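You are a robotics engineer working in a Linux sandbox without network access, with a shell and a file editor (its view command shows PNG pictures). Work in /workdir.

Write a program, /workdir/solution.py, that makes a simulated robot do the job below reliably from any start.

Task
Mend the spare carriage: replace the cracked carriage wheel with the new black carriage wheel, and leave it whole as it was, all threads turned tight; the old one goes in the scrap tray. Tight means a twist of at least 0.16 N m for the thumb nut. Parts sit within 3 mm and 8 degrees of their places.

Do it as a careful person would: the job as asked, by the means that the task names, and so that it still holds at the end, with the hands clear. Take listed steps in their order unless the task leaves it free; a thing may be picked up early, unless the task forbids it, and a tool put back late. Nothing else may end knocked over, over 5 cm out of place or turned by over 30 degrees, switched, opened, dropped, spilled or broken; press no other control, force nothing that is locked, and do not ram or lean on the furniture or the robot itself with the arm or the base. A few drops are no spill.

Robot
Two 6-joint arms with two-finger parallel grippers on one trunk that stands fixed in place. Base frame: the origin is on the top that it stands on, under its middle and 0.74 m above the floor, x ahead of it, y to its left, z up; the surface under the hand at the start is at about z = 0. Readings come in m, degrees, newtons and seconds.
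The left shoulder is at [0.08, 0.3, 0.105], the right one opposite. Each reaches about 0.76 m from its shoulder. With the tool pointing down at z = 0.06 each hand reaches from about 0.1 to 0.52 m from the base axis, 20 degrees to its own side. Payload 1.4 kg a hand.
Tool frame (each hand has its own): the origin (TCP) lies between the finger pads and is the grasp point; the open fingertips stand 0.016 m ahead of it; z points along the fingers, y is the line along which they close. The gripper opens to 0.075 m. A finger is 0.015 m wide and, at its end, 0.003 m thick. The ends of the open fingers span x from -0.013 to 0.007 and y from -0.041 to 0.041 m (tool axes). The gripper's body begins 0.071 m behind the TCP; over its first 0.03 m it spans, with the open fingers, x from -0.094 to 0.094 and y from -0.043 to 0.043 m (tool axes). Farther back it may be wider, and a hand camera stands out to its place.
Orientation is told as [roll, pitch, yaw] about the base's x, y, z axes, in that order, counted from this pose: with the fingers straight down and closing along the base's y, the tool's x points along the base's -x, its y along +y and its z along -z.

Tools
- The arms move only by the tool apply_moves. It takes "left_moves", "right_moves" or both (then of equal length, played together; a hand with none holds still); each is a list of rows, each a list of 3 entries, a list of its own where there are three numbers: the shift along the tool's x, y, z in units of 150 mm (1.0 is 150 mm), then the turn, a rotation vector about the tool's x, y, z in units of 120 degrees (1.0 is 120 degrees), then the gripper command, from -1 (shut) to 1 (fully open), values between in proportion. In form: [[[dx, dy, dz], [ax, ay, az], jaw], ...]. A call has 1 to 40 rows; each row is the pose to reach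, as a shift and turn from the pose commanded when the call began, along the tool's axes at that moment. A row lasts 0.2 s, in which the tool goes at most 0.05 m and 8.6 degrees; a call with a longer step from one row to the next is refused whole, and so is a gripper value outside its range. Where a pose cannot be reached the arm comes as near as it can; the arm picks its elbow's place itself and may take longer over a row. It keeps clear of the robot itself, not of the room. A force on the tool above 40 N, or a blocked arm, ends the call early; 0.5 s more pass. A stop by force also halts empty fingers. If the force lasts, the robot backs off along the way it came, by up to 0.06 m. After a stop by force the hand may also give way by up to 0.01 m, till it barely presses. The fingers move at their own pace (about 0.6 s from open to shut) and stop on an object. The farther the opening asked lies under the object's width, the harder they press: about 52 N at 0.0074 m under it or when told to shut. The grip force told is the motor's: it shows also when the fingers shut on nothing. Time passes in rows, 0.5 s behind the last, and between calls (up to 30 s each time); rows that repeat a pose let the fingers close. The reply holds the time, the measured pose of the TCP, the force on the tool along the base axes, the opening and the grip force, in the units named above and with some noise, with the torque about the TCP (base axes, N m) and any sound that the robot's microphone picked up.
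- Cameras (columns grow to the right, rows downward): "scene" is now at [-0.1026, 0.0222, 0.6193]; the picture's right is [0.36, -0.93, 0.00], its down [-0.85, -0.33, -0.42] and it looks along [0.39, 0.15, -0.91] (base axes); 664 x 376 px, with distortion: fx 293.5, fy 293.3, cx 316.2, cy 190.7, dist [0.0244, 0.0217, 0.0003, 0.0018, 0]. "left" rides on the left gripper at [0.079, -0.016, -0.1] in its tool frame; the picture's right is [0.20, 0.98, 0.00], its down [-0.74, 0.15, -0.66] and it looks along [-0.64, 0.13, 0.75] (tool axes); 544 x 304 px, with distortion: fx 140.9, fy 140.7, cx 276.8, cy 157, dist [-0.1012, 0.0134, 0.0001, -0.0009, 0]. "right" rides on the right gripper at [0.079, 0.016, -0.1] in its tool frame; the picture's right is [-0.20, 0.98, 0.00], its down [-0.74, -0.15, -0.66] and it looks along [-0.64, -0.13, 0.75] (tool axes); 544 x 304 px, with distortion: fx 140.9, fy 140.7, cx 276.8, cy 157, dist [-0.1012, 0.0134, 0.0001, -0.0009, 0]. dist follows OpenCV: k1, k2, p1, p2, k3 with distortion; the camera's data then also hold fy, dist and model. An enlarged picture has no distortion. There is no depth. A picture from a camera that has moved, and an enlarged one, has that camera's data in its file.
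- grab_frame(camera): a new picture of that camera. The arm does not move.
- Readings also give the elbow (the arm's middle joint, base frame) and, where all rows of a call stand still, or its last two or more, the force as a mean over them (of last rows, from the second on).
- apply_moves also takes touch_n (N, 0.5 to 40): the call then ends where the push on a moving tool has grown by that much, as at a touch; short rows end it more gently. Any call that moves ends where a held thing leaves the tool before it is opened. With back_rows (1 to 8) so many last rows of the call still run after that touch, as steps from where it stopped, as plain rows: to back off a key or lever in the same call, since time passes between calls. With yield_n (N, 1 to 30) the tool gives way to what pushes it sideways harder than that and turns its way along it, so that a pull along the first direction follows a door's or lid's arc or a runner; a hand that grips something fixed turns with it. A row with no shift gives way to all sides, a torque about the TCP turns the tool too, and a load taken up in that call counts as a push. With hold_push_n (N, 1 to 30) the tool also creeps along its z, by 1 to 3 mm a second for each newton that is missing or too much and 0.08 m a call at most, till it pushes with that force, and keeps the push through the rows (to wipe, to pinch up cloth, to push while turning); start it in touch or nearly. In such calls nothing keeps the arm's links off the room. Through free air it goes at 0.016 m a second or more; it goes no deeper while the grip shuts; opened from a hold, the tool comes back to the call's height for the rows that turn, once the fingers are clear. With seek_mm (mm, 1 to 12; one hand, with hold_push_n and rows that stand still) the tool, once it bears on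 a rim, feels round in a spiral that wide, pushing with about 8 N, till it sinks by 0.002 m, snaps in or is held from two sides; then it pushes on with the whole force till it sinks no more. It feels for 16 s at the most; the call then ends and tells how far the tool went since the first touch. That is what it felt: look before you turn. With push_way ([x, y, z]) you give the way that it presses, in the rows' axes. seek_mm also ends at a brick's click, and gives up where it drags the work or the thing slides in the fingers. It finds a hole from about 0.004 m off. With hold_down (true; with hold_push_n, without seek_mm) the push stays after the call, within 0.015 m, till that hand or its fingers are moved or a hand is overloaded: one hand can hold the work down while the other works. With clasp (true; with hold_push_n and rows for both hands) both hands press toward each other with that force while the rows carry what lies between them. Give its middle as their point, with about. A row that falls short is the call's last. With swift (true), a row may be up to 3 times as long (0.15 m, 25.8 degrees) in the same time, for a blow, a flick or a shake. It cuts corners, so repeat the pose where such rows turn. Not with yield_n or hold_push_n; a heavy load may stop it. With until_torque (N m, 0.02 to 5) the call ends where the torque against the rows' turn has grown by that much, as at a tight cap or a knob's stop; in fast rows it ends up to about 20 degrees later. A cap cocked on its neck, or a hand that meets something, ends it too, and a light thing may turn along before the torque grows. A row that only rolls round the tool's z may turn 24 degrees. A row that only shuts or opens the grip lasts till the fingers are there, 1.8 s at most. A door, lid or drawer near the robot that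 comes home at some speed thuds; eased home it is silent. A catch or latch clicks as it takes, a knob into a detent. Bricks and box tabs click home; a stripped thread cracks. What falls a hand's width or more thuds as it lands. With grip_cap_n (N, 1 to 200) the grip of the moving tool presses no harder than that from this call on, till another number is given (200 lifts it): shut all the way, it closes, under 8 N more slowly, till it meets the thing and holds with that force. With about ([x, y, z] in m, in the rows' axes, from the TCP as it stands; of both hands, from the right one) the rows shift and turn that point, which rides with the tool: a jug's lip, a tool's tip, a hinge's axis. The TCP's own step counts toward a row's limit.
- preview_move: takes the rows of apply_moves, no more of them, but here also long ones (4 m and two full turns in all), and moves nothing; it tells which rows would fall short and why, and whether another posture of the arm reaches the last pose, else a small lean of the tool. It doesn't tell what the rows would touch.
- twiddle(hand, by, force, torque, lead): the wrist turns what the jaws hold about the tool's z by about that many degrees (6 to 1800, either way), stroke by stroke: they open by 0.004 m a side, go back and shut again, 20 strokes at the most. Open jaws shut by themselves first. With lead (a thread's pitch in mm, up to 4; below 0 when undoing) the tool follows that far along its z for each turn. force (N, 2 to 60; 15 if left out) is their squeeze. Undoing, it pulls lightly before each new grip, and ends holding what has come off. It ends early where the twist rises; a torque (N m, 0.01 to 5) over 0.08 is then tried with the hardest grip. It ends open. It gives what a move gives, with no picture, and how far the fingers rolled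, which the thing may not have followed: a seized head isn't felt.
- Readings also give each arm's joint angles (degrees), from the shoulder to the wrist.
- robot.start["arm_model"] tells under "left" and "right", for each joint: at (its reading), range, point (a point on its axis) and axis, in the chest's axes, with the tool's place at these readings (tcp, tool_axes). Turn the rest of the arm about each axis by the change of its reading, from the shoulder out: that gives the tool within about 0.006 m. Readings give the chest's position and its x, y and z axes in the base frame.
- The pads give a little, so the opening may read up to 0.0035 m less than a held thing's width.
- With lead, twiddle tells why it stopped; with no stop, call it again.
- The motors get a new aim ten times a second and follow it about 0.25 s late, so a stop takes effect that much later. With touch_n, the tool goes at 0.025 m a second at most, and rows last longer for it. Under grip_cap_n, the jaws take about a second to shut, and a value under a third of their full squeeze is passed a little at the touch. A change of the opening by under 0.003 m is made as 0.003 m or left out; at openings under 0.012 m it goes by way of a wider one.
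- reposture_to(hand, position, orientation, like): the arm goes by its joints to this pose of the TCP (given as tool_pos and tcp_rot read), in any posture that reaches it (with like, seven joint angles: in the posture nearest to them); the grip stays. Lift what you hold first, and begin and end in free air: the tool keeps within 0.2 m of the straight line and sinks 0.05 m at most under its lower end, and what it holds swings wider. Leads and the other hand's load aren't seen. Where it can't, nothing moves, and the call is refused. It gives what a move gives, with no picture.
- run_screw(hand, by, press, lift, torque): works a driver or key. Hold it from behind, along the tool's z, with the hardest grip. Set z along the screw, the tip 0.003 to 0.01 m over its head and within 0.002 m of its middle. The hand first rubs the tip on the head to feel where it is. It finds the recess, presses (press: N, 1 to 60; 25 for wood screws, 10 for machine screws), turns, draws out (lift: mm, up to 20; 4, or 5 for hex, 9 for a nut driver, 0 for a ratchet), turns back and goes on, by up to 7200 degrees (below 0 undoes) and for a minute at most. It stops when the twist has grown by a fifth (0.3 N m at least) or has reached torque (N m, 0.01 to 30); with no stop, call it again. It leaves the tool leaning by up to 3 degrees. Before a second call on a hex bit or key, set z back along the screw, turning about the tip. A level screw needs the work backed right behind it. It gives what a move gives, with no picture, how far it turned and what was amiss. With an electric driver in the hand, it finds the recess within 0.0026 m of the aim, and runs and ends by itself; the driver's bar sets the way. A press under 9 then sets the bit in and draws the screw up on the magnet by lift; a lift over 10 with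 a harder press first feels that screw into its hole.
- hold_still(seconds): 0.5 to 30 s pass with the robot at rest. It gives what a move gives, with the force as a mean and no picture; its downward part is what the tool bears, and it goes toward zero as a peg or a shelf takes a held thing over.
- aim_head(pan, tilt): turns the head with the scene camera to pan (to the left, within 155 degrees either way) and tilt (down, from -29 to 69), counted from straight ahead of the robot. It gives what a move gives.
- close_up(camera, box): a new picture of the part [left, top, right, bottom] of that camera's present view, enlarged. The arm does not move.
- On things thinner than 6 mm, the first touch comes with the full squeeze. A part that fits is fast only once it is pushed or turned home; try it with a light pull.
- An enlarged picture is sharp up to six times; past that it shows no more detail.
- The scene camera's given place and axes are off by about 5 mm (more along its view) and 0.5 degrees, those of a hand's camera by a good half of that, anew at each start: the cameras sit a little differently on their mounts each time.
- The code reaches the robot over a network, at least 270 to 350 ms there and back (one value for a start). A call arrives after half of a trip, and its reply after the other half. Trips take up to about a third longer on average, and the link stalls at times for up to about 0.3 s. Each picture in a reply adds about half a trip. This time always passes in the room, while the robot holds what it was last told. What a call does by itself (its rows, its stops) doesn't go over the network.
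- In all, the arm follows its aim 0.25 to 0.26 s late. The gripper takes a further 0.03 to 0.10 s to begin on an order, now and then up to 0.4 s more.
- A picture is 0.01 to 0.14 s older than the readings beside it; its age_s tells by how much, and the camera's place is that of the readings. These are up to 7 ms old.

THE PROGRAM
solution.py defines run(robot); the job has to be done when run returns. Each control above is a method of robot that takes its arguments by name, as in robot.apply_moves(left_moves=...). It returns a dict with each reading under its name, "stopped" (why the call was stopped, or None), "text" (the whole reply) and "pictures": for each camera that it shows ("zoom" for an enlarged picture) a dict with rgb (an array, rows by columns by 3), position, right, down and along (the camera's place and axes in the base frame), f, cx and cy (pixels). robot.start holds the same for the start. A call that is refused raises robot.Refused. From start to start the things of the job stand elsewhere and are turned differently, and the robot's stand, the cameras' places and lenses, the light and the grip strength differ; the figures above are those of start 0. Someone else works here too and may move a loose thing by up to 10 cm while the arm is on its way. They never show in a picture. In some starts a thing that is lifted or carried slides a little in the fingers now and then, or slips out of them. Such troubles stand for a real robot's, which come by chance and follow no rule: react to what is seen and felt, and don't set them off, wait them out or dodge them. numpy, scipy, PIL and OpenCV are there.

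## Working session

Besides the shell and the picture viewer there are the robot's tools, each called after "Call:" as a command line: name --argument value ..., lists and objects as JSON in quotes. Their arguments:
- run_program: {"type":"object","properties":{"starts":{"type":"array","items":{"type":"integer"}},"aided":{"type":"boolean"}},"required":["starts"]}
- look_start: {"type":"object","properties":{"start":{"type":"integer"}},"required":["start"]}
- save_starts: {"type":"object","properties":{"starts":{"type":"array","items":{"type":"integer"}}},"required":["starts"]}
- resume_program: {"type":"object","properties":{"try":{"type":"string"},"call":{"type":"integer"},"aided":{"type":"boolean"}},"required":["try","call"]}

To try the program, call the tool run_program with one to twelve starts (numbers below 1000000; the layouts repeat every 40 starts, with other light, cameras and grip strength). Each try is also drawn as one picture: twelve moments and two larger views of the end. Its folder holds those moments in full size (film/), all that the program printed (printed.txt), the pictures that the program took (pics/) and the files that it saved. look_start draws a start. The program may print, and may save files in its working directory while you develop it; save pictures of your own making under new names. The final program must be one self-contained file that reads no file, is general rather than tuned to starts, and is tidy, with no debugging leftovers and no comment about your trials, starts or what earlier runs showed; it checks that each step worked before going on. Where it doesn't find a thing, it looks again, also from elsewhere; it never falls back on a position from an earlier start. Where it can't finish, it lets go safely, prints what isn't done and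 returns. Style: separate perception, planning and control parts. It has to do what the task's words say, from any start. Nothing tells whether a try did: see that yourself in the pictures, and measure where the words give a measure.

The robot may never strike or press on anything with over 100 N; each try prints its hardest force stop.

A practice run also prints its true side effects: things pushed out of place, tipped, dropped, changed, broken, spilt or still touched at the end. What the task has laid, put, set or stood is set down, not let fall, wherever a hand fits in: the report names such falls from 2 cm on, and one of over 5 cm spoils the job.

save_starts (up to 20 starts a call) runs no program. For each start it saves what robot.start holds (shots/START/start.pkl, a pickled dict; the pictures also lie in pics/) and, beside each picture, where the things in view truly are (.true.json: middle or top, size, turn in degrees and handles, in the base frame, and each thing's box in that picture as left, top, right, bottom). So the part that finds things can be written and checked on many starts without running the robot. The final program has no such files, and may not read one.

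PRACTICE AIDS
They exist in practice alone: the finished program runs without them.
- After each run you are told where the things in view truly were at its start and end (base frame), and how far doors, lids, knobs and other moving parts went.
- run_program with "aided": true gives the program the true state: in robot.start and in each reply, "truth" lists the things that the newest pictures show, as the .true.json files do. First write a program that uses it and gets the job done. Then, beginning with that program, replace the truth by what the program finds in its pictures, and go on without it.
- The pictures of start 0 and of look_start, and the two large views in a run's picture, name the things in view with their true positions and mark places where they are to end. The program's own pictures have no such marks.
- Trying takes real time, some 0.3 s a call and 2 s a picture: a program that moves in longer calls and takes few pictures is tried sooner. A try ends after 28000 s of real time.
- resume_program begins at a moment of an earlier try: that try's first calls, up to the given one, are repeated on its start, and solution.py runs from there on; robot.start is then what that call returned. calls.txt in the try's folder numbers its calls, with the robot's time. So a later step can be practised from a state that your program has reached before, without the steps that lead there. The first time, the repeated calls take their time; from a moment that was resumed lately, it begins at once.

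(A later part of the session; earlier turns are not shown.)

```bash
cd /workdir && ls && wc -l src/*.py solution.py
```

```text
dev
pics
runs
shots
solution.py
src
start0
   122 src/a_geometry.py
   253 src/b_models.py
   179 src/c_fit.py
   198 src/d_scene.py
    85 src/dd_eye.py
    88 src/e_kin.py
   211 src/f_plan.py
   244 src/g_arm.py
   315 src/h_worker.py
   192 src/i_job.py
  1982 solution.py
  3869 total
```

Call:
run_program --starts '[102,110,124,43]'

```text
start 102: the program ran to its end; ended at 1471 s after 642 calls; force stops 0; side effects: none; picture: runs/016_start102/film.png
truly, at the start (base frame, m): wheel spacer middle [0.32, -0.07, 0.014], turned -90.0 degrees; wheel spacer middle [0.32, -0.07, 0.038], turned -90.0 degrees; black carriage wheel middle [0.235, -0.066, 0.006], turned 179.0 degrees; wheel spacer middle [0.396, -0.018, 0.014], turned -90.0 degrees; wheel spacer middle [0.396, -0.018, 0.038], turned -90.0 degrees; black carriage wheel middle [0.396, -0.018, 0.026], turned -90.0 degrees; black carriage wheel middle [0.396, -0.122, 0.026], turned -90.0 degrees; top plate middle [0.358, -0.07, 0.058], turned -90.0 degrees; thumb nut middle [0.32, -0.07, 0.06], turned -90.0 degrees; thumb nut middle [0.396, -0.018, 0.06], turned -90.0 degrees; thumb nut middle [0.396, -0.122, 0.06], turned -90.0 degrees; cracked carriage wheel middle [0.32, -0.07, 0.026], turned -90.0 degrees; scrap tray top [0.335, 0.198, 0.004], turned -70.0 degrees; scrap tray middle [0.335, 0.198, 0.015], turned -70.0 degrees; leaflet middle [0.569, -0.165, 0.133], turned -93.0 degrees; carriage plate middle [0.36, -0.07, 0.032], turned -90.0 degrees
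truly, at the end (base frame, m): wheel spacer middle [0.319, -0.07, 0.014], turned -90.0 degrees; black carriage wheel middle [0.32, -0.07, 0.026], turned -179.0 degrees; wheel spacer middle [0.396, -0.019, 0.014], turned -91.0 degrees; wheel spacer middle [0.396, -0.019, 0.038], turned -91.0 degrees; black carriage wheel middle [0.396, -0.019, 0.026], turned -91.0 degrees; wheel spacer middle [0.395, -0.123, 0.038], turned -91.0 degrees; black carriage wheel middle [0.395, -0.123, 0.026], turned -91.0 degrees; top plate middle [0.357, -0.071, 0.058], turned -91.0 degrees; thumb nut middle [0.32, -0.07, 0.06], turned -162.0 degrees; thumb nut middle [0.396, -0.019, 0.06], turned 91.0 degrees; thumb nut middle [0.395, -0.123, 0.06], turned 9.0 degrees; cracked carriage wheel middle [0.34, 0.204, 0.01], turned -71.0 degrees; scrap tray top [0.335, 0.198, 0.004], turned -70.0 degrees; scrap tray middle [0.335, 0.198, 0.015], turned -70.0 degrees; leaflet middle [0.569, -0.165, 0.133], turned -93.0 degrees; carriage plate middle [0.36, -0.07, 0.032], turned -91.0 degrees

start 110: the program ran to its end; ended at 1295 s after 568 calls; force stops 0; side effects: none; picture: runs/016_start110/film.png
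truly, at the start (base frame, m): black carriage wheel middle [0.241, 0.13, 0.006], turned -157.0 degrees; wheel spacer middle [0.479, 0.202, 0.014], turned -135.0 degrees; black carriage wheel middle [0.479, 0.202, 0.026], turned -135.0 degrees; wheel spacer middle [0.406, 0.129, 0.014], turned -135.0 degrees; wheel spacer middle [0.406, 0.129, 0.038], turned -135.0 degrees; black carriage wheel middle [0.406, 0.129, 0.026], turned -135.0 degrees; top plate middle [0.416, 0.192, 0.058], turned -135.0 degrees; thumb nut middle [0.389, 0.219, 0.06], turned -135.0 degrees; thumb nut middle [0.479, 0.202, 0.06], turned -135.0 degrees; thumb nut middle [0.406, 0.129, 0.06], turned -135.0 degrees; cracked carriage wheel middle [0.389, 0.219, 0.026], turned -135.0 degrees; scrap tray top [0.679, 0.388, 0.004], turned -136.0 degrees; duct tape middle [0.269, -0.396, 0.024], turned -115.0 degrees; carriage plate middle [0.417, 0.191, 0.032], turned -135.0 degrees; scrap tray middle [0.679, 0.388, 0.015], turned -136.0 degrees; leaflet middle [0.572, -0.038, 0.133], turned -139.0 degrees
truly, at the end (base frame, m): black carriage wheel middle [0.389, 0.219, 0.026], turned -128.0 degrees; black carriage wheel middle [0.479, 0.201, 0.026], turned -136.0 degrees; black carriage wheel middle [0.404, 0.129, 0.026], turned -136.0 degrees; top plate middle [0.416, 0.192, 0.058], turned -136.0 degrees; thumb nut middle [0.389, 0.219, 0.06], turned -72.0 degrees; thumb nut middle [0.479, 0.201, 0.06], turned -127.0 degrees; thumb nut middle [0.405, 0.129, 0.06], turned -46.0 degrees; cracked carriage wheel middle [0.673, 0.376, 0.01], turned -98.0 degrees; scrap tray top [0.68, 0.388, 0.004], turned -136.0 degrees; duct tape middle [0.269, -0.396, 0.024], turned -115.0 degrees;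 carriage plate middle [0.417, 0.191, 0.032], turned -136.0 degrees

start 124: the program ran to its end; ended at 738 s after 360 calls; force stops 0; side effects: none; picture: runs/016_start124/film.png
truly, at the start (base frame, m): black carriage wheel middle [0.227, 0.172, 0.006], turned -138.0 degrees; wheel spacer middle [0.444, 0.238, 0.014], turned -135.0 degrees; black carriage wheel middle [0.444, 0.238, 0.026], turned -135.0 degrees; wheel spacer middle [0.371, 0.164, 0.014], turned -135.0 degrees; wheel spacer middle [0.371, 0.164, 0.038], turned -135.0 degrees; black carriage wheel middle [0.371, 0.164, 0.026], turned -135.0 degrees; top plate middle [0.38, 0.228, 0.058], turned -135.0 degrees; thumb nut middle [0.354, 0.255, 0.06], turned -135.0 degrees; thumb nut middle [0.444, 0.238, 0.06], turned -135.0 degrees; thumb nut middle [0.371, 0.164, 0.06], turned -135.0 degrees; cracked carriage wheel middle [0.354, 0.255, 0.026], turned -135.0 degrees; scrap tray top [0.566, 0.431, 0.004], turned -131.0 degrees; carriage plate middle [0.382, 0.226, 0.032], turned -135.0 degrees; duct tape middle [0.233, -0.361, 0.024], turned -115.0 degrees; scrap tray middle [0.566, 0.431, 0.015], turned -131.0 degrees; leaflet middle [0.502, -0.023, 0.133], turned -131.0 degrees
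truly, at the end (base frame, m): black carriage wheel middle [0.227, 0.172, 0.006], turned -138.0 degrees; black carriage wheel middle [0.442, 0.238, 0.026], turned -135.0 degrees; black carriage wheel middle [0.369, 0.164, 0.026], turned -135.0 degrees; top plate middle [0.379, 0.227, 0.058], turned -135.0 degrees; thumb nut middle [0.277, 0.328, 0.007], turned -105.0 degrees; thumb nut middle [0.238, 0.071, 0.007], turned -163.0 degrees; thumb nut middle [0.136, 0.076, 0.007], turned 169.0 degrees; cracked carriage wheel middle [0.352, 0.255, 0.026], turned -135.0 degrees; scrap tray top [0.566, 0.431, 0.004], turned -131.0 degrees; duct tape middle [0.233, -0.361, 0.024], turned -115.0 degrees; carriage plate middle [0.381, 0.226, 0.032], turned -135.0 degrees; leaflet middle [0.502, -0.023, 0.133], turned -131.0 degrees; scrap tray middle [0.566, 0.431, 0.015], turned -131.0 degrees
Trying again: stopped in row 11 (left hand): the held thing left the tool; the commanded pose is now the measured one
Trying again: the top plate is not found
Trying again: the top plate is not found
Trying again: the top plate is not found
Trying again: the top plate is not found
Trying again: the top plate is not found
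Not done: could not remove the top plate

start 43: the program ran to its end; ended at 1367 s after 595 calls; force stops 0; side effects: none; picture: runs/016_start43/film.png
truly, at the start (base frame, m): wheel spacer middle [0.32, -0.07, 0.014], turned -90.0 degrees; wheel spacer middle [0.32, -0.07, 0.038], turned -90.0 degrees; black carriage wheel middle [0.411, -0.322, 0.006], turned -146.0 degrees; wheel spacer middle [0.396, -0.018, 0.014], turned -90.0 degrees; wheel spacer middle [0.396, -0.018, 0.038], turned -90.0 degrees; black carriage wheel middle [0.396, -0.018, 0.026], turned -90.0 degrees; black carriage wheel middle [0.396, -0.122, 0.026], turned -90.0 degrees; top plate middle [0.358, -0.07, 0.058], turned -90.0 degrees; thumb nut middle [0.32, -0.07, 0.06], turned -90.0 degrees; thumb nut middle [0.396, -0.018, 0.06], turned -90.0 degrees; thumb nut middle [0.396, -0.122, 0.06], turned -90.0 degrees; cracked carriage wheel middle [0.32, -0.07, 0.026], turned -90.0 degrees; scrap tray top [0.393, 0.186, 0.004], turned -115.0 degrees; scrap tray middle [0.393, 0.186, 0.015], turned -115.0 degrees; carriage plate middle [0.36, -0.07, 0.032], turned -90.0 degrees; work gloves middle [0.654, 0.428, 0.013], turned -80.0 degrees
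truly, at the end (base frame, m): wheel spacer middle [0.32, -0.07, 0.014], turned -92.0 degrees; black carriage wheel middle [0.32, -0.07, 0.026], turned -100.0 degrees; wheel spacer middle [0.396, -0.019, 0.014], turned -91.0 degrees; wheel spacer middle [0.396, -0.019, 0.038], turned -91.0 degrees; black carriage wheel middle [0.396, -0.019, 0.026], turned -91.0 degrees; wheel spacer middle [0.395, -0.123, 0.038], turned -91.0 degrees; black carriage wheel middle [0.395, -0.123, 0.026], turned -91.0 degrees; top plate middle [0.357, -0.071, 0.058], turned -91.0 degrees; thumb nut middle [0.32, -0.069, 0.06], turned -26.0 degrees; thumb nut middle [0.397, -0.019, 0.06], turned 93.0 degrees; thumb nut middle [0.395, -0.123, 0.06], turned 64.0 degrees; cracked carriage wheel middle [0.387, 0.172, 0.01], turned -78.0 degrees; scrap tray top [0.393, 0.186, 0.004], turned -115.0 degrees; scrap tray middle [0.393, 0.186, 0.015], turned -115.0 degrees; carriage plate middle [0.36, -0.07, 0.032], turned -91.0 degrees
Trying again: the thumb nut is not where it was
```

```bash
cd /workdir && cat dev/show.sh && grep -n "" runs/016_start124/log.txt | tail -120 | cut -c1-220
```

```text
#!/bin/bash
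# usage: show.sh rundir [from_call [to_call]] : condensed log
awk -v a=${2:-0} -v b=${3:-99999} '$1>=a && $1<=b' $1/log.txt | grep -v "fit carriage 0.[89]\|settled\|> rest\|> travel\|> rise\|> close_in\|fit [a-z]* 0.[789]\|fit [a-z]* 1.00" | awk '!(/turned True/ && / T -?0\.[01]/)' | sed 's/  */ /g' | cut -c1-150
184: 176  410.9      fit thumbnut 0.94 58 d [0.4 0.4 1. ] [-1.5  1.   0. ] sd [0.2 0.2 0.3] [0.6 0.6 0. ]
185: 176  410.9      lift 8.254 believed 7.219
186: 177  419.7      turned True tool [381.7 166.7 79.0 h-114 t5.9] F [4.8, -1.2, 1.5] T -0.06 o 28.3
187: 178  419.7      fit thumbnut 1.00 43 d [ 3.8 -0.5  0.1] [-0.5  0.3  0. ] sd [0.5 0.2 0.4] [0.7 0.7 0. ]
188: 179  419.7      fit carriage 0.90 162 d [1.1 4.8 0.3] [ 0.1 -0.2 -2.3] sd [0.3 0.3 0.6] [0.4 0.3 0.1]
189: 179  419.7      height 78.6 read 77.5
190: 181  422.6      fit carriage 0.89 166 d [-0.2  4.7  0.1] [-0.2 -0.1 -0.9] sd [0.2 0.3 0.5] [0.3 0.3 0.1]
191: 181  422.6      height 81.6 read 80.5
192: 181  422.6      pulled True tool [382.2 167.9 82.0 h-113 t6.2] F [-1.2, -1.5, -3.4] T 0.06 o 28.3
193: 182  425.6    > set_down left [150.0 70.0 0.0 h-69 t0.0] table
194: 182  425.6      > travel left [149.8 70.4 63.4 h111 t6.2]
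195: 184  431.0      fit thumbnut 1.00 44 d [ 0.4  0.  -0.3] [ 0.2  0.5 -0. ] sd [0.6 0.2 0.5] [0.7 0.8 0. ]
196: 184  431.0      hold [-1.0 0.0 18.7 h-180 t6.7] part [-64.0 -280.1 42.7 h-24 t0.6] o 28.1 F [1.7, -4.0, 1.1]
197: 186  436.6      settled [-0.2  2.  -1.8] [ 0.3  0.1 -0. ] sag [ 0.1 -0.3  0.   0.   0.   0. ]
198: 189  441.1      released [149.2 72.1 1.1 h-69 t0.4] tool [148.9 72.9 19.8 h111 t6.3] F [0.0, -0.1, 2.8] T -0.05 o 47.1
199: 189  441.1      > rise left 0.02
200: 191  442.7      fit thumbnut 0.97 60 d [ 1.5 -0.   1.6] [-0.  -0.3 -0. ] sd [0.4 0.2 0.4] [0.8 0.7 0. ]
201: 191  442.7  > remove  top plate(carriage 0.0)
202: 191  442.7    > rest right
203: 191  442.7    > take left top plate(carriage 0.0) T(cost 0.9 lean 5 end [350.0 450.0 0.0 h27 t0.0])
204: 191  442.7      > close_in left top plate(carriage 0.0) [31.2 0.0 27.5 h180 t5.0] -44.23
205: 191  442.7        > travel left [412.8 204.3 106.5 h136 t5.0] 0.037
206: 191  442.7          > rise left 0.0172 0.005
207: 194  450.4        fit carriage 0.96 267 d [ 1.1  3.5 -0.3] [ 0.4 -0.4 -0.6] sd [0.1 0.1 0.3] [0.2 0.3 0.1]
208: 196  452.6        fit carriage 0.97 265 d [-0.2  0.3  0.5] [ 0.1 -0.1  0. ] sd [0.1 0.1 0.2] [0.2 0.3 0.1]
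209: 197  457.5        settled [-0.9  0.2 -0. ] [ 0.   0.1 -0.1] sag [ 0.  -0.3 -0.   0.   0.   0. ]
210: 199  458.8      fit topplate 0.99 107 d [ 1.6 -0.2 -1.3] [-0.4 -0.7 -0.6] sd [0.2 0.1 0.5] [0.3 0.7 0.2]
211: 200  458.8      fit carriage 0.96 164 d [ 1.3 -0.6 -0.1] [ 0.1  0.7 -0.2] sd [0.1 0.1 0.3] [0.4 0.6 0.1]
212: 200  458.8      height 72.0 read 70.0
213: 202  461.6      fit carriage 0.97 165 d [ 1.5 -1.   0.5] [ 0.1  0.7 -0.2] sd [0.1 0.1 0.3] [0.4 0.6 0.1]
214: 202  461.6      height 76.8 read 75.4
215: 202  461.6      pulled True tool [412.1 204.1 76.9 h135 t5.0] F [1.5, -0.3, -1.2] T 0.0 o 19.6
216: 203  465.1      !! STOP apply_moves stopped in row 11 (left hand): the held thing left the tool; the commanded pose is now the measured one
217: 203  465.1  !! TROUBLE stopped in row 11 (left hand): the held thing left the tool; the commanded pose is now the measured one
218: 203  465.1  > recover left
219: 205  467.5  > recover right
220: 205  467.5  > remove  top plate(lost 0.0)
221: 205  467.5    > rest left
222: 205  467.5      > travel left [326.9 294.2 354.9 h177 t51.5] 0.075
223: 208  474.1    > rest right
224: 213  478.3    examine top plate [ 390. -117.    0.] 0.38 64 [409.4 -142.3 0.0 h-130 t0.0]
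225: 218  484.8    examine top plate [ 393. -117.    0.] 0.36 60 [408.4 -144.6 0.0 h-130 t0.0]
226: 221  488.7    examine top plate [ 393. -117.    0.] 0.37 62 [409.6 -143.3 0.0 h-131 t0.0]
227: 228  497.7    examine top plate [ 390. -117.    0.] 0.38 62 [387.4 -101.8 0.0 h138 t0.0]
228: 230  502.6    > travel left [156.2 49.5 354.6 h108 t51.5]
229: 234  509.6    examine top plate [ 396. -117.    0.] 0.39 64 [409.8 -141.9 0.0 h-131 t0.0]
230: 234  509.6    > rest left
231: 234  509.6      > travel left [327.0 294.3 354.9 h177 t51.6] 0.075
232: 235  516.9    > travel right [148.7 -55.7 350.0 h-110 t50.0]
233: 238  523.5    > rest right
234: 238  523.5      > travel right [319.8 -295.1 350.0 h-179 t50.0] 0.075
235: 239  528.4  !! TROUBLE the top plate is not found
236: 239  528.4  > recover left
237: 239  528.4  > recover right
238: 239  528.4  > remove  top plate(lost 0.0)
239: 239  528.4    > rest left
240: 239  528.4    > rest right
241: 244  532.7    examine top plate [ 390. -117.    0.] 0.37 62 [409.3 -142.1 0.0 h-131 t0.0]
242: 251  541.4    examine top plate [ 393. -117.    0.] 0.37 62 [409.5 -142.8 0.0 h-131 t0.0]
243: 258  550.2    examine top plate [ 390. -117.    0.] 0.39 64 [387.6 -101.7 0.0 h138 t0.0]
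244: 260  554.2    > travel left [156.2 49.5 354.6 h108 t51.5]
245: 264  561.3    examine top plate [ 396. -117.    0.] 0.36 59 [409.4 -140.6 0.0 h-130 t0.0]
246: 264  561.3    > rest left
247: 264  561.3      > travel left [327.0 294.3 354.9 h177 t51.6] 0.075
248: 265  568.6    > travel right [148.7 -55.7 350.0 h-110 t50.0]
249: 268  575.3    > rest right
250: 268  575.3      > travel right [319.8 -295.1 350.0 h-179 t50.0] 0.075
251: 269  580.3  !! TROUBLE the top plate is not found
252: 269  580.3  > recover left
253: 269  580.3  > recover right
254: 269  580.3  > remove  top plate(lost 0.0)
255: 269  580.3    > rest left
256: 269  580.3    > rest right
257: 274  584.5    examine top plate [ 390. -117.    0.] 0.37 62 [409.4 -142.2 0.0 h-131 t0.0]
258: 281  593.3    examine top plate [ 393. -120.    0.] 0.36 60 [409.6 -143.0 0.0 h-131 t0.0]
259: 288  602.2    examine top plate [ 390. -117.    0.] 0.38 64 [387.1 -123.1 0.0 h-130 t0.0]
260: 290  607.1    > travel left [156.2 49.5 354.6 h108 t51.5]
261: 294  614.1    examine top plate [ 396. -117.    0.] 0.38 63 [409.7 -141.7 0.0 h-131 t0.0]
262: 294  614.1    > rest left
263: 294  614.1      > travel left [327.0 294.3 354.9 h177 t51.6] 0.075
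264: 295  621.6    > travel right [148.7 -55.7 350.0 h-110 t50.0]
265: 298  628.2    > rest right
266: 298  628.2      > travel right [319.8 -295.1 350.0 h-179 t50.0] 0.075
267: 299  633.2  !! TROUBLE the top plate is not found
268: 299  633.2  > recover left
269: 299  633.2  > recover right
270: 299  633.2  > remove  top plate(lost 0.0)
271: 299  633.2    > rest left
272: 299  633.2    > rest right
273: 304  637.5    examine top plate [ 393. -117.    0.] 0.35 58 [405.5 -78.6 0.0 h138 t0.0]
274: 311  646.2    examine top plate [ 393. -117.    0.] 0.37 61 [409.5 -143.1 0.0 h-131 t0.0]
275: 318  655.0    examine top plate [ 390. -117.    0.] 0.39 65 [387.6 -101.5 0.0 h138 t0.0]
276: 320  659.9    > travel left [156.2 49.5 354.6 h108 t51.5]
277: 324  667.2    examine top plate [ 396. -114.    0.] 0.36 59 [409.5 -141.0 0.0 h-130 t0.0]
278: 324  667.2    > rest left
279: 324  667.2      > travel left [327.0 294.3 354.9 h177 t51.6] 0.075
280: 325  673.6    > travel right [148.7 -55.7 350.0 h-110 t50.0]
281: 328  680.2    > rest right
282: 328  680.2      > travel right [319.8 -295.1 350.0 h-179 t50.0] 0.075
283: 329  685.1  !! TROUBLE the top plate is not found
284: 329  685.1  > recover left
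285: 329  685.1  > recover right
286: 329  685.1  > remove  top plate(lost 0.0)
287: 329  685.1    > rest left
288: 329  685.1    > rest right
289: 334  689.4    examine top plate [ 393. -117.    0.] 0.35 58 [387.5 -123.0 0.0 h-130 t0.0]
290: 341  698.1    examine top plate [ 393. -117.    0.] 0.37 61 [409.7 -143.2 0.0 h-131 t0.0]
291: 346  704.5    examine top plate [ 390. -114.    0.] 0.36 60 [405.8 -81.9 0.0 h138 t0.0]
292: 349  708.4    examine top plate [ 390. -117.    0.] 0.39 64 [387.3 -101.8 0.0 h138 t0.0]
293: 351  713.1    > travel left [156.2 49.5 354.6 h108 t51.5]
294: 355  720.3    examine top plate [ 396. -114.    0.] 0.36 60 [409.6 -141.0 0.0 h-131 t0.0]
295: 355  720.3    > rest left
296: 355  720.3      > travel left [327.0 294.3 354.9 h177 t51.6] 0.075
297: 356  726.6    > travel right [148.7 -55.7 350.0 h-110 t50.0]
298: 359  733.2    > rest right
299: 359  733.2      > travel right [319.8 -295.1 350.0 h-179 t50.0] 0.075
300: 360  738.2  !! TROUBLE the top plate is not found
301: 360  738.2  > recover left
302: 360  738.2  > recover right
303: 360  738.2  END cpu 40.635
```

View /workdir/runs/016_start124/film.png

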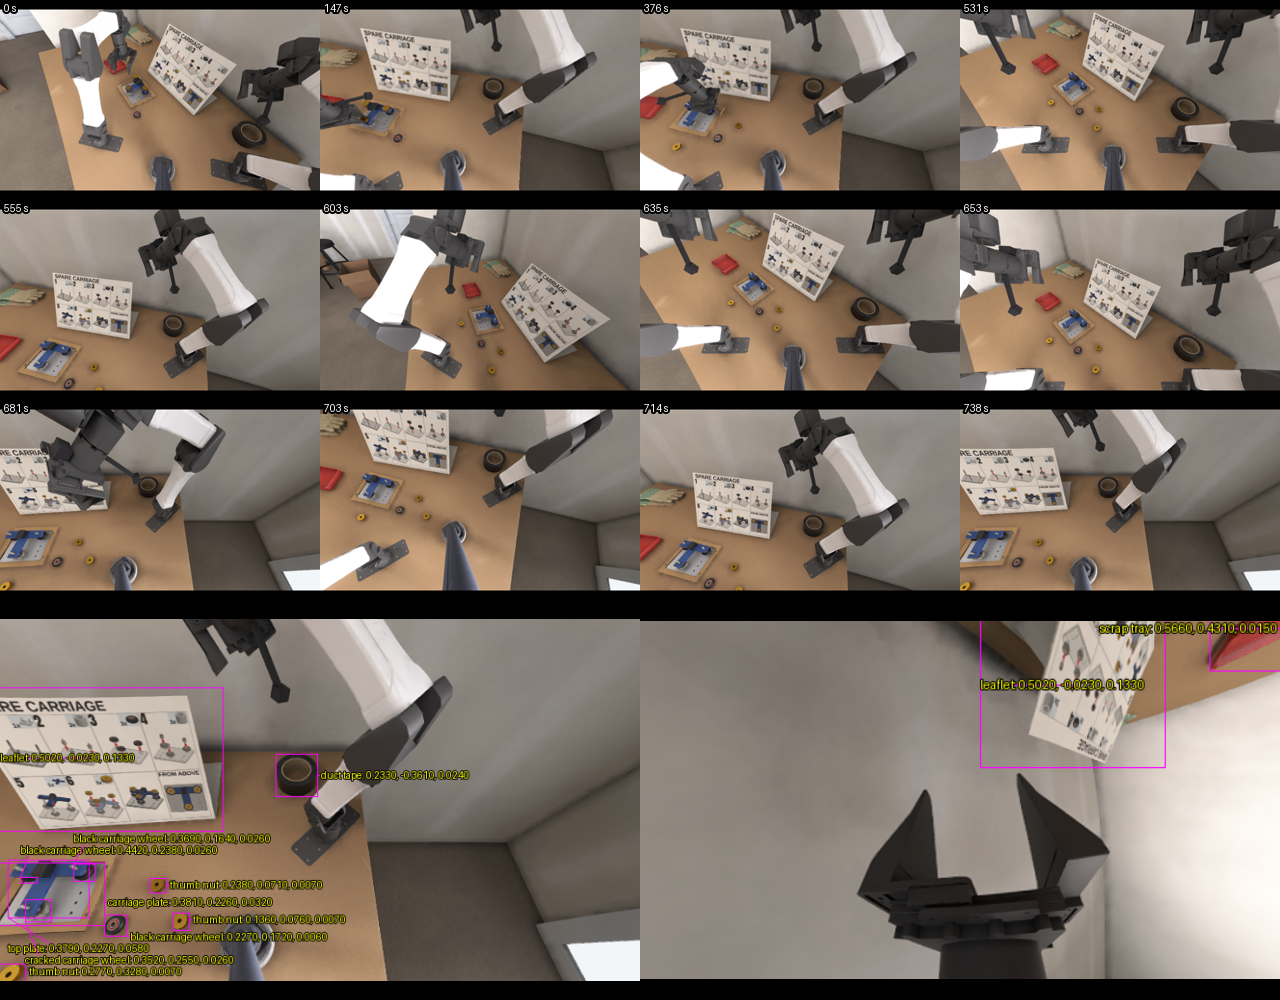

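```bash
cd /workdir && cat src/a_geometry.py src/b_models.py
```

```text
"""Mend the spare carriage: swap its cracked wheel for the new one.

The arms are soft and their readings are millimetres and degrees off, so every
approach is measured with the hand camera against a model of the parts.

Sections: geometry, models of the things, perception, planning, control, the job.
Lengths are in metres, angles in degrees, poses are 4 x 4 matrices.
"""
import itertools

import cv2
import numpy as np
from scipy import linalg, ndimage, spatial
from scipy.spatial.transform import Rotation


# ======================================================================
# Geometry
# ======================================================================

MM = 0.001
UP = np.array([0.0, 0.0, 1.0])
FINGERS_DOWN = np.diag([-1.0, 1.0, -1.0])


def frame(rot=None, pos=None):
    out = np.eye(4)
    if rot is not None:
        out[:3, :3] = rot
    if pos is not None:
        out[:3, 3] = pos
    return out


def shift(x=0.0, y=0.0, z=0.0):
    return frame(pos=(x, y, z))


def spin(axis, degrees):
    """Pure rotation about the axis 'x', 'y' or 'z'."""
    c, s = np.cos(np.radians(degrees)), np.sin(np.radians(degrees))
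    i, j = {"x": (1, 2), "y": (2, 0), "z": (0, 1)}[axis]
    out = np.eye(4)
    out[i, i], out[i, j], out[j, i], out[j, j] = c, -s, s, c
    return out


def inverse(pose):
    return frame(pose[:3, :3].T, -pose[:3, :3].T @ pose[:3, 3])


def moved(pose, points):
    """Points carried by a pose, or by each of a stack of poses."""
    if pose.ndim == 2:
        return np.asarray(points) @ pose[:3, :3].T + pose[:3, 3]
    return np.asarray(points) @ np.swapaxes(pose[..., :3, :3], -1, -2) + pose[..., None, :3, 3]


def rotations(vectors):
    """Rotation matrices of rotation vectors (radians)."""
    return Rotation.from_rotvec(np.reshape(vectors, (-1, 3))).as_matrix().reshape(np.shape(vectors) + (3,))


def pose_error(target, pose):
    """Shift and rotation vector, along the base's axes, from a pose to a target."""
    turn = target[..., :3, :3] @ np.swapaxes(pose[..., :3, :3], -1, -2)
    vectors = Rotation.from_matrix(turn.reshape(-1, 3, 3)).as_rotvec().reshape(turn.shape[:-1])
    return np.concatenate([target[..., :3, 3] - pose[..., :3, 3], vectors], -1)


def corrected(pose, error):
    """A pose after a shift and a turn along the base's axes."""
    out = np.array(pose)
    out[..., :3, :3] = rotations(error[..., 3:]) @ pose[..., :3, :3]
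    out[..., :3, 3] += error[..., :3]
    return out


def from_twist(twist):
    """Pose from a shift and a rotation vector (radians)."""
    return frame(rotations(twist[3:]), twist[:3])


def to_twist(pose):
    return np.r_[pose[:3, 3], Rotation.from_matrix(pose[:3, :3]).as_rotvec()]


def between(a, b, share):
    """The pose that share of the way from a to b."""
    return a @ from_twist(to_twist(inverse(a) @ b) * share)


def gap(a, b):
    """Distance and angle between two poses."""
    twist = to_twist(inverse(a) @ b)
    return np.linalg.norm(twist[:3]), np.degrees(np.linalg.norm(twist[3:]))


def wrapped(degrees, period=360.0):
    return (degrees + period / 2) % period - period / 2


def bearing(vector):
    return np.degrees(np.arctan2(vector[..., 1], vector[..., 0]))


def heading(pose):
    return bearing(pose[:3, 0])


def tilt(pose):
    return np.degrees(np.arccos(np.clip(pose[2, 2], -1.0, 1.0)))


def upright(pos, yaw=0.0):
    return frame(pos=pos) @ spin("z", yaw)


def unit(vectors):
    vectors = np.asarray(vectors, float)
    return vectors / np.maximum(np.linalg.norm(vectors, axis=-1, keepdims=True), 1e-12)


# ======================================================================
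# Models of the things
# ======================================================================
# A model is a list of pieces, from the lowest up. A piece hides what lies
# under it and shows edges. Each edge says how its inside differs from its
# outside: weights on log red, green and blue, and the step that counts fully.

CONTRASTS = {
    "steel": ((0.0, 0.0, 1.0), 0.45),
    "dark": ((-0.3, -0.4, -0.3), 0.45),
    "light": ((0.3, 0.4, 0.3), 0.35),
    "brass": ((0.6, 0.4, -1.0), 0.5),
    "blue": ((-1.0, 0.0, 1.0), 0.5),
    "red": ((1.0, -1.0, 0.0), 0.4),
    "not red": ((-1.0, 1.0, 0.0), 0.4),
    "grey": ((-1.0, 0.0, 1.0), 0.25),
    "any": ((0.0, 0.0, 0.0), 0.3),
}
CONTRAST_NAMES = list(CONTRASTS)
CONTRAST_WEIGHTS = np.array([np.array(w) / step for w, step in CONTRASTS.values()], np.float32)
ANY = CONTRAST_NAMES.index("any")

# The carriage's frame: x runs from the single post to the pair, z = 0 is the table.
POSTS = np.array([[-40.0, 0.0], [36.0, 52.0], [36.0, -52.0]]) * MM
POST_TOP, POST_SHOULDER, PITCH = 65 * MM, 60.5 * MM, 1.25 * MM
NEST_HALF = np.array([81.0, 94.0]) * MM
WHEEL_SEAT, SPACER_SEAT, TOP_PLATE_SEAT, NUT_SEAT = 20 * MM, 32 * MM, 44 * MM, 53 * MM
NUT_HEIGHT, WHEEL_HEIGHT, SPACER_HEIGHT = 14 * MM, 12 * MM, 12 * MM
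TOP_PLATE_THICKNESS, BLOCK_TOP, BLOCK_MIDDLE = 8 * MM, 28 * MM, 32 * MM
TRAY_HALF, TRAY_RIM, TRAY_FLOOR = np.array([65.0, 55.0]) * MM, 30 * MM, 4 * MM
FINGERTIP, BACK_OF_HAND, LINK_RADIUS, ELBOW_RADIUS = 16 * MM, (-0.044, 0.0, -0.11), 0.05, 0.08


def edge_rows(points, tangents, contrast):
    """Edge samples as rows: point, tangent (inside on its left), contrast."""
    return np.c_[points, unit(tangents), np.full(len(points), CONTRAST_NAMES.index(contrast))]


def circle_points(radius, z, angles, centre=(0.0, 0.0)):
    return np.c_[centre[0] + radius * np.cos(angles), centre[1] + radius * np.sin(angles),
                 np.full(len(angles), z)]


def circle(radius, z, contrast, centre=(0.0, 0.0), count=24, start=0.0, sweep=2 * np.pi):
    angles = start + (np.arange(count) + 0.5) / count * sweep
    tangents = np.c_[-np.sin(angles), np.cos(angles), np.zeros(count)]
    return edge_rows(circle_points(radius, z, angles, centre), tangents, contrast)


def line(a, b, contrast, spacing=4 * MM):
    a, b = np.array(a, float), np.array(b, float)
    count = max(1, int(round(np.linalg.norm(b - a) / spacing)))
    shares = (np.arange(count)[:, None] + 0.5) / count
    return edge_rows(a + shares * (b - a), np.tile(b - a, (count, 1)), contrast)


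def rectangle(x0, x1, y0, y1):
    return np.array([[x0, y0], [x1, y0], [x1, y1], [x0, y1]])


class Piece:
    """A convex piece with edges that look the same from everywhere."""

    def __init__(self, hull=(), edges=()):
        self.hull = np.array(hull, float).reshape(-1, 3)
        self.fixed = np.vstack([np.zeros((0, 7)), *edges])

    def edges(self, eye):
        return self.fixed


class Drum(Piece):
    """An upright cylinder; its outline depends on where it is seen from."""

    def __init__(self, radius, z0, z1, contrast=None, edges=(), count=40):
        angles = np.linspace(0, 2 * np.pi, 20, endpoint=False)
        super().__init__(np.vstack([circle_points(radius, z, angles) for z in (z0, z1)]), edges)
        self.radius, self.z0, self.z1, self.contrast, self.count = radius, z0, z1, contrast, count

    def edges(self, eye):
        if self.contrast is None:
            return self.fixed
        toward = np.arctan2(eye[1], eye[0])
        half = np.arccos(min(1.0, self.radius / max(np.hypot(eye[0], eye[1]), 1e-9)))
        near = int(self.count * half / np.pi)
        rows = [self.fixed, circle(self.radius, self.z1, self.contrast, count=self.count - near,
                                   start=toward + half, sweep=2 * (np.pi - half))]
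        if near:
            rows.append(circle(self.radius, self.z0, self.contrast, count=near,
                               start=toward - half, sweep=2 * half))
            low, high = (circle_points(self.radius, z, np.array([toward - half, toward + half]))
                         for z in (self.z0, self.z1))
            rows += [line(high[0], low[0], self.contrast, 3 * MM), line(low[1], high[1], self.contrast, 3 * MM)]
        return np.vstack(rows)


class Slab(Piece):
    """An upright prism; shows the top edge of a side that faces away, else the bottom edge."""

    def __init__(self, corners, z0, z1, contrast=None, sides=None, edges=(), spacing=4 * MM):
        super().__init__([[*c, z] for c in corners for z in (z0, z1)], edges)
        if sides is None:
            sides = [(a + (b - a) * 0.06, b - (b - a) * 0.06) for a, b in zip(corners, np.roll(corners, -1, 0))]
        self.sides = [(np.array(a), np.array(b), *(line([*a, z], [*b, z], contrast, spacing) for z in (z0, z1)))
                      for a, b in (sides if contrast else [])]

    def edges(self, eye):
        rows = [self.fixed]
        for a, b, bottom, top in self.sides:
            faces_eye = (b - a)[1] * (eye[0] - a[0]) - (b - a)[0] * (eye[1] - a[1]) > 0
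            rows.append(bottom if faces_eye else top)
        return np.vstack(rows)


def placed(model, pose):
    """A model is a list of (piece, pose); this gives it at another pose."""
    return [(piece, pose @ at) for piece, at in model]


def model_of(*pieces):
    return [(piece, np.eye(4)) for piece in pieces]


def masked(model):
    """The same shape, only to hide things."""
    return [(Piece(piece.hull), at) for piece, at in model]


def make_base():
    top = 8.4 * MM
    holes = [circle(2.45 * MM, top, "dark", (x * MM, y * MM), 10) for x in (-5.1, -25.1, -45.1) for y in (-50, 50)]
    return model_of(Slab(rectangle(-61.7, 61.7, -74.7, 74.7) * MM, top, top, "steel", edges=holes))


def make_wheel(tyre):
    rings = [circle(9.45 * MM, WHEEL_HEIGHT, "red", count=28), circle(6.5 * MM, WHEEL_HEIGHT, "not red", count=20)]
    return model_of(Drum(18.5 * MM, 3 * MM, 9 * MM, tyre), Drum(13 * MM, 11 * MM, WHEEL_HEIGHT, edges=rings))


def make_top_plate():
    def sides(*rows):
        return [(np.array(row[:2]) * MM, np.array(row[2:]) * MM) for row in rows]

    def holes(posts):
        return [circle(4.6 * MM, TOP_PLATE_THICKNESS, "any", post, 12) for post in posts]

    stem = Slab(rectangle(-55, 21, -15, 15) * MM, 0.0, TOP_PLATE_THICKNESS, "blue", edges=holes(POSTS[:1]),
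                sides=sides((-51, -15, 17, -15), (17, 15, -51, 15), (-55, 11, -55, -11)), spacing=3 * MM)
    bar = Slab(rectangle(21, 51, -67, 67) * MM, 0.0, TOP_PLATE_THICKNESS, "blue", edges=holes(POSTS[1:]),
               sides=sides((21, -21, 21, -63), (25, -67, 47, -67), (51, -63, 51, 63), (47, 67, 25, 67),
                           (21, 63, 21, 21)), spacing=3 * MM)
    block = Slab(rectangle(17, 47, -10, 10) * MM, TOP_PLATE_THICKNESS, BLOCK_TOP)
    return model_of(stem, bar, block)


def make_tray():
    (x, y), corner = TRAY_HALF, 10 * MM
    sides = [((corner - x, -y), (x - corner, -y)), ((x, corner - y), (x, y - corner)),
             ((x - corner, y), (corner - x, y)), ((-x, y - corner), (-x, corner - y))]
    return model_of(Slab(rectangle(-x, x, -y, y), 1 * MM, TRAY_RIM, "red", sides=sides))


def make_post(length):
    return model_of(Drum(4 * MM, 0.0, length))


def make_hand(opening):
    """The hand as its camera sees it, in the tool's frame."""
    tip = [(6.5, 0, 16), (-6, 0, 16), (6.5, 3, 16), (-6, 3, 16), (9, 0, -11), (-27, 0, -11), (6, 8.5, -11), (-27, 8.5, -11)]
    root = [(9, 0, -11), (-27, 0, -11), (6, 8.5, -11), (-27, 8.5, -11),
            (12, 0, -60), (-70, 0, -60), (8, 33, -60), (-70, 33, -60)]
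    pieces = [Piece((np.array(points) * MM + (0, opening / 2, 0)) * (1, side, 1))
              for side in (1, -1) for points in (tip, root)]
    body = Piece([(x, y, z) for x in (-0.095, 0.012) for y in (-0.05, 0.05) for z in (-0.062, -0.12)])
    return model_of(*pieces, body)


def make_fingertips(opening):
    """The outlines of the two fingertips, in the tool's frame."""
    def tip(side):
        def at(x, y, z):
            return x * MM, side * (opening / 2 + y * MM), z * MM
        runs = [(at(4.4, 7.6, -8), at(5.8, 2.9, 13)), (at(5.5, 2.2, 15.6), at(5.5, 0.2, 15.6)),
                (at(3.5, 0, 15.6), at(-4.5, 0, 15.6)), (at(-7, 0, 13.6), at(-15, 0, 6))]
        return Piece(edges=[line(*(run if side < 0 else run[::-1]), "any", 1 * MM) for run in runs])
    return model_of(tip(1), tip(-1))


def make_box(x0, x1, y, z0, z1):
    return Slab(rectangle(x0, x1, -y, y), z0, z1)


HAND_BODY = [make_box(-0.094, 0.012, 0.05, -0.13, -0.071), make_box(0.012, 0.094, 0.03, -0.115, -0.071),
             make_box(-0.07, 0.012, 0.06, -0.071, -0.03), make_box(-0.04, 0.01, 0.048, -0.03, FINGERTIP)]
TRUNK = [(Drum(0.055, 0.0, 0.05), np.eye(4)), (Drum(0.03, 0.05, 0.45), spin("y", -11))] + [
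    (make_box(-0.045, 0.045, 0.105, 0.0, 0.015), shift(0.06, y)) for y in (-0.3, 0.3)]
NEST = model_of(make_box(-NEST_HALF[0], NEST_HALF[0], NEST_HALF[1], 0.0, 8 * MM))
TRAY_WALLS = [(make_box(half - 7 * MM, half, other, 0.0, TRAY_RIM), spin("z", turn))
              for (half, other), turns in ((TRAY_HALF, (0, 180)), (TRAY_HALF[::-1], (90, 270))) for turn in turns]
BASE = make_base()
NEW_WHEEL = make_wheel("dark")
CRACKED_WHEEL = make_wheel("any")
TOP_PLATE = make_top_plate()
NUT = model_of(Drum(14.65 * MM, 3.8 * MM, NUT_HEIGHT, "brass", [circle(4.2 * MM, NUT_HEIGHT, "any", count=16)]))
SPACER = model_of(Drum(8 * MM, 0.0, SPACER_HEIGHT, "any", [circle(4.5 * MM, SPACER_HEIGHT, "any", count=24)], 64))


class Kind:
    """A sort of thing: its model, the headings to try, and its look from afar.

    The look is the colour that sets it off from the table (weights, and from where to where
    that counts) and the size and height of that patch. A part that gets handled also has the
    point between the pads, how high over its foot the fingertips stay, and its width there.
    """

    def __init__(self, name, model, look, turns=(0.0,), point=None, tip=None, width=None):
        self.name, self.model, self.look, self.turns = name, model, look, turns
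        self.point, self.tip, self.width = point, tip, width
        self.hull = np.vstack([moved(at, piece.hull) for piece, at in model])
        self.radius, self.height = np.linalg.norm(self.hull[:, :2], axis=1).max(), self.hull[:, 2].max()
        edges = np.vstack([moved(at, piece.edges(UP)[:, :3]) for piece, at in model])
        self.footprint = edges[::max(1, len(edges) // 24)] * (1, 1, 0) + 5 * MM * UP
        self.round = len(turns) == 1
        self.opening = None if width is None else width + 17 * MM


def make_carriage(parts):
    """The carriage with these (model, pose) on it."""
    layers = [(masked(SPACER), shift(*post, WHEEL_SEAT - SPACER_HEIGHT)) for post in POSTS] + list(parts)
    for post in POSTS:
        top = max(moved(at, model[0][0].hull)[:, 2].max() for model, at in layers
                  if np.allclose(at[:2, 3], post) or np.allclose(at[:2, 3], 0.0))
        if top < POST_TOP:
            layers.append((make_post(POST_TOP - top), shift(*post, top)))
    return BASE + [entry for model, at in sorted(layers, key=lambda layer: layer[1][2, 3]) for entry in placed(model, at)]


BLUE, RED, BRASS = ((-1, 0, 1), (0.6, 0.9)), ((1, -1, 0), (0.2, 0.4)), ((0.2, 0.8, -1), (0.12, 0.35))
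BLACK, GREY = ((-0.6, -0.7, 0.3), (0.1, 0.45)), ((-1, 0, 1), (0.1, 0.35))
ALL_ROUND = tuple(range(0, 360, 10))
WHOLE_CARRIAGE = make_carriage([(TOP_PLATE, shift(z=TOP_PLATE_SEAT))] + [
    (model, shift(*post, z)) for post in POSTS
    for model, z in ((masked(NEW_WHEEL), WHEEL_SEAT), (masked(SPACER), SPACER_SEAT), (NUT, NUT_SEAT))])

CARRIAGE_KIND = Kind("carriage", WHOLE_CARRIAGE, (*BLUE, 0.05, 0.05), ALL_ROUND)
TRAY_KIND = Kind("scrap tray", make_tray(), (*RED, 0.06, 0.015), ALL_ROUND[:18])
TOP_PLATE_KIND = Kind("top plate", TOP_PLATE, (*BLUE, 0.05, 0.008), ALL_ROUND, (BLOCK_MIDDLE, 0, 18 * MM), 11 * MM, 20 * MM)
NUT_KIND = Kind("thumb nut", NUT, (*BRASS, 0.016, 0.01), point=(0, 0, 9 * MM), tip=4 * MM, width=30 * MM)
SPACER_KIND = Kind("spacer", SPACER, (*GREY, 0.011, 0.007), point=(0, 0, 7 * MM), tip=2.5 * MM, width=16 * MM)
NEW_WHEEL_KIND, CRACKED_WHEEL_KIND = (
    Kind(name, model, (*colour, 0.02, 0.007), point=(0, 0, 6 * MM), tip=1.5 * MM, width=37 * MM)
    for name, model, colour in (("new wheel", NEW_WHEEL, BLACK), ("cracked wheel", CRACKED_WHEEL, GREY)))
```

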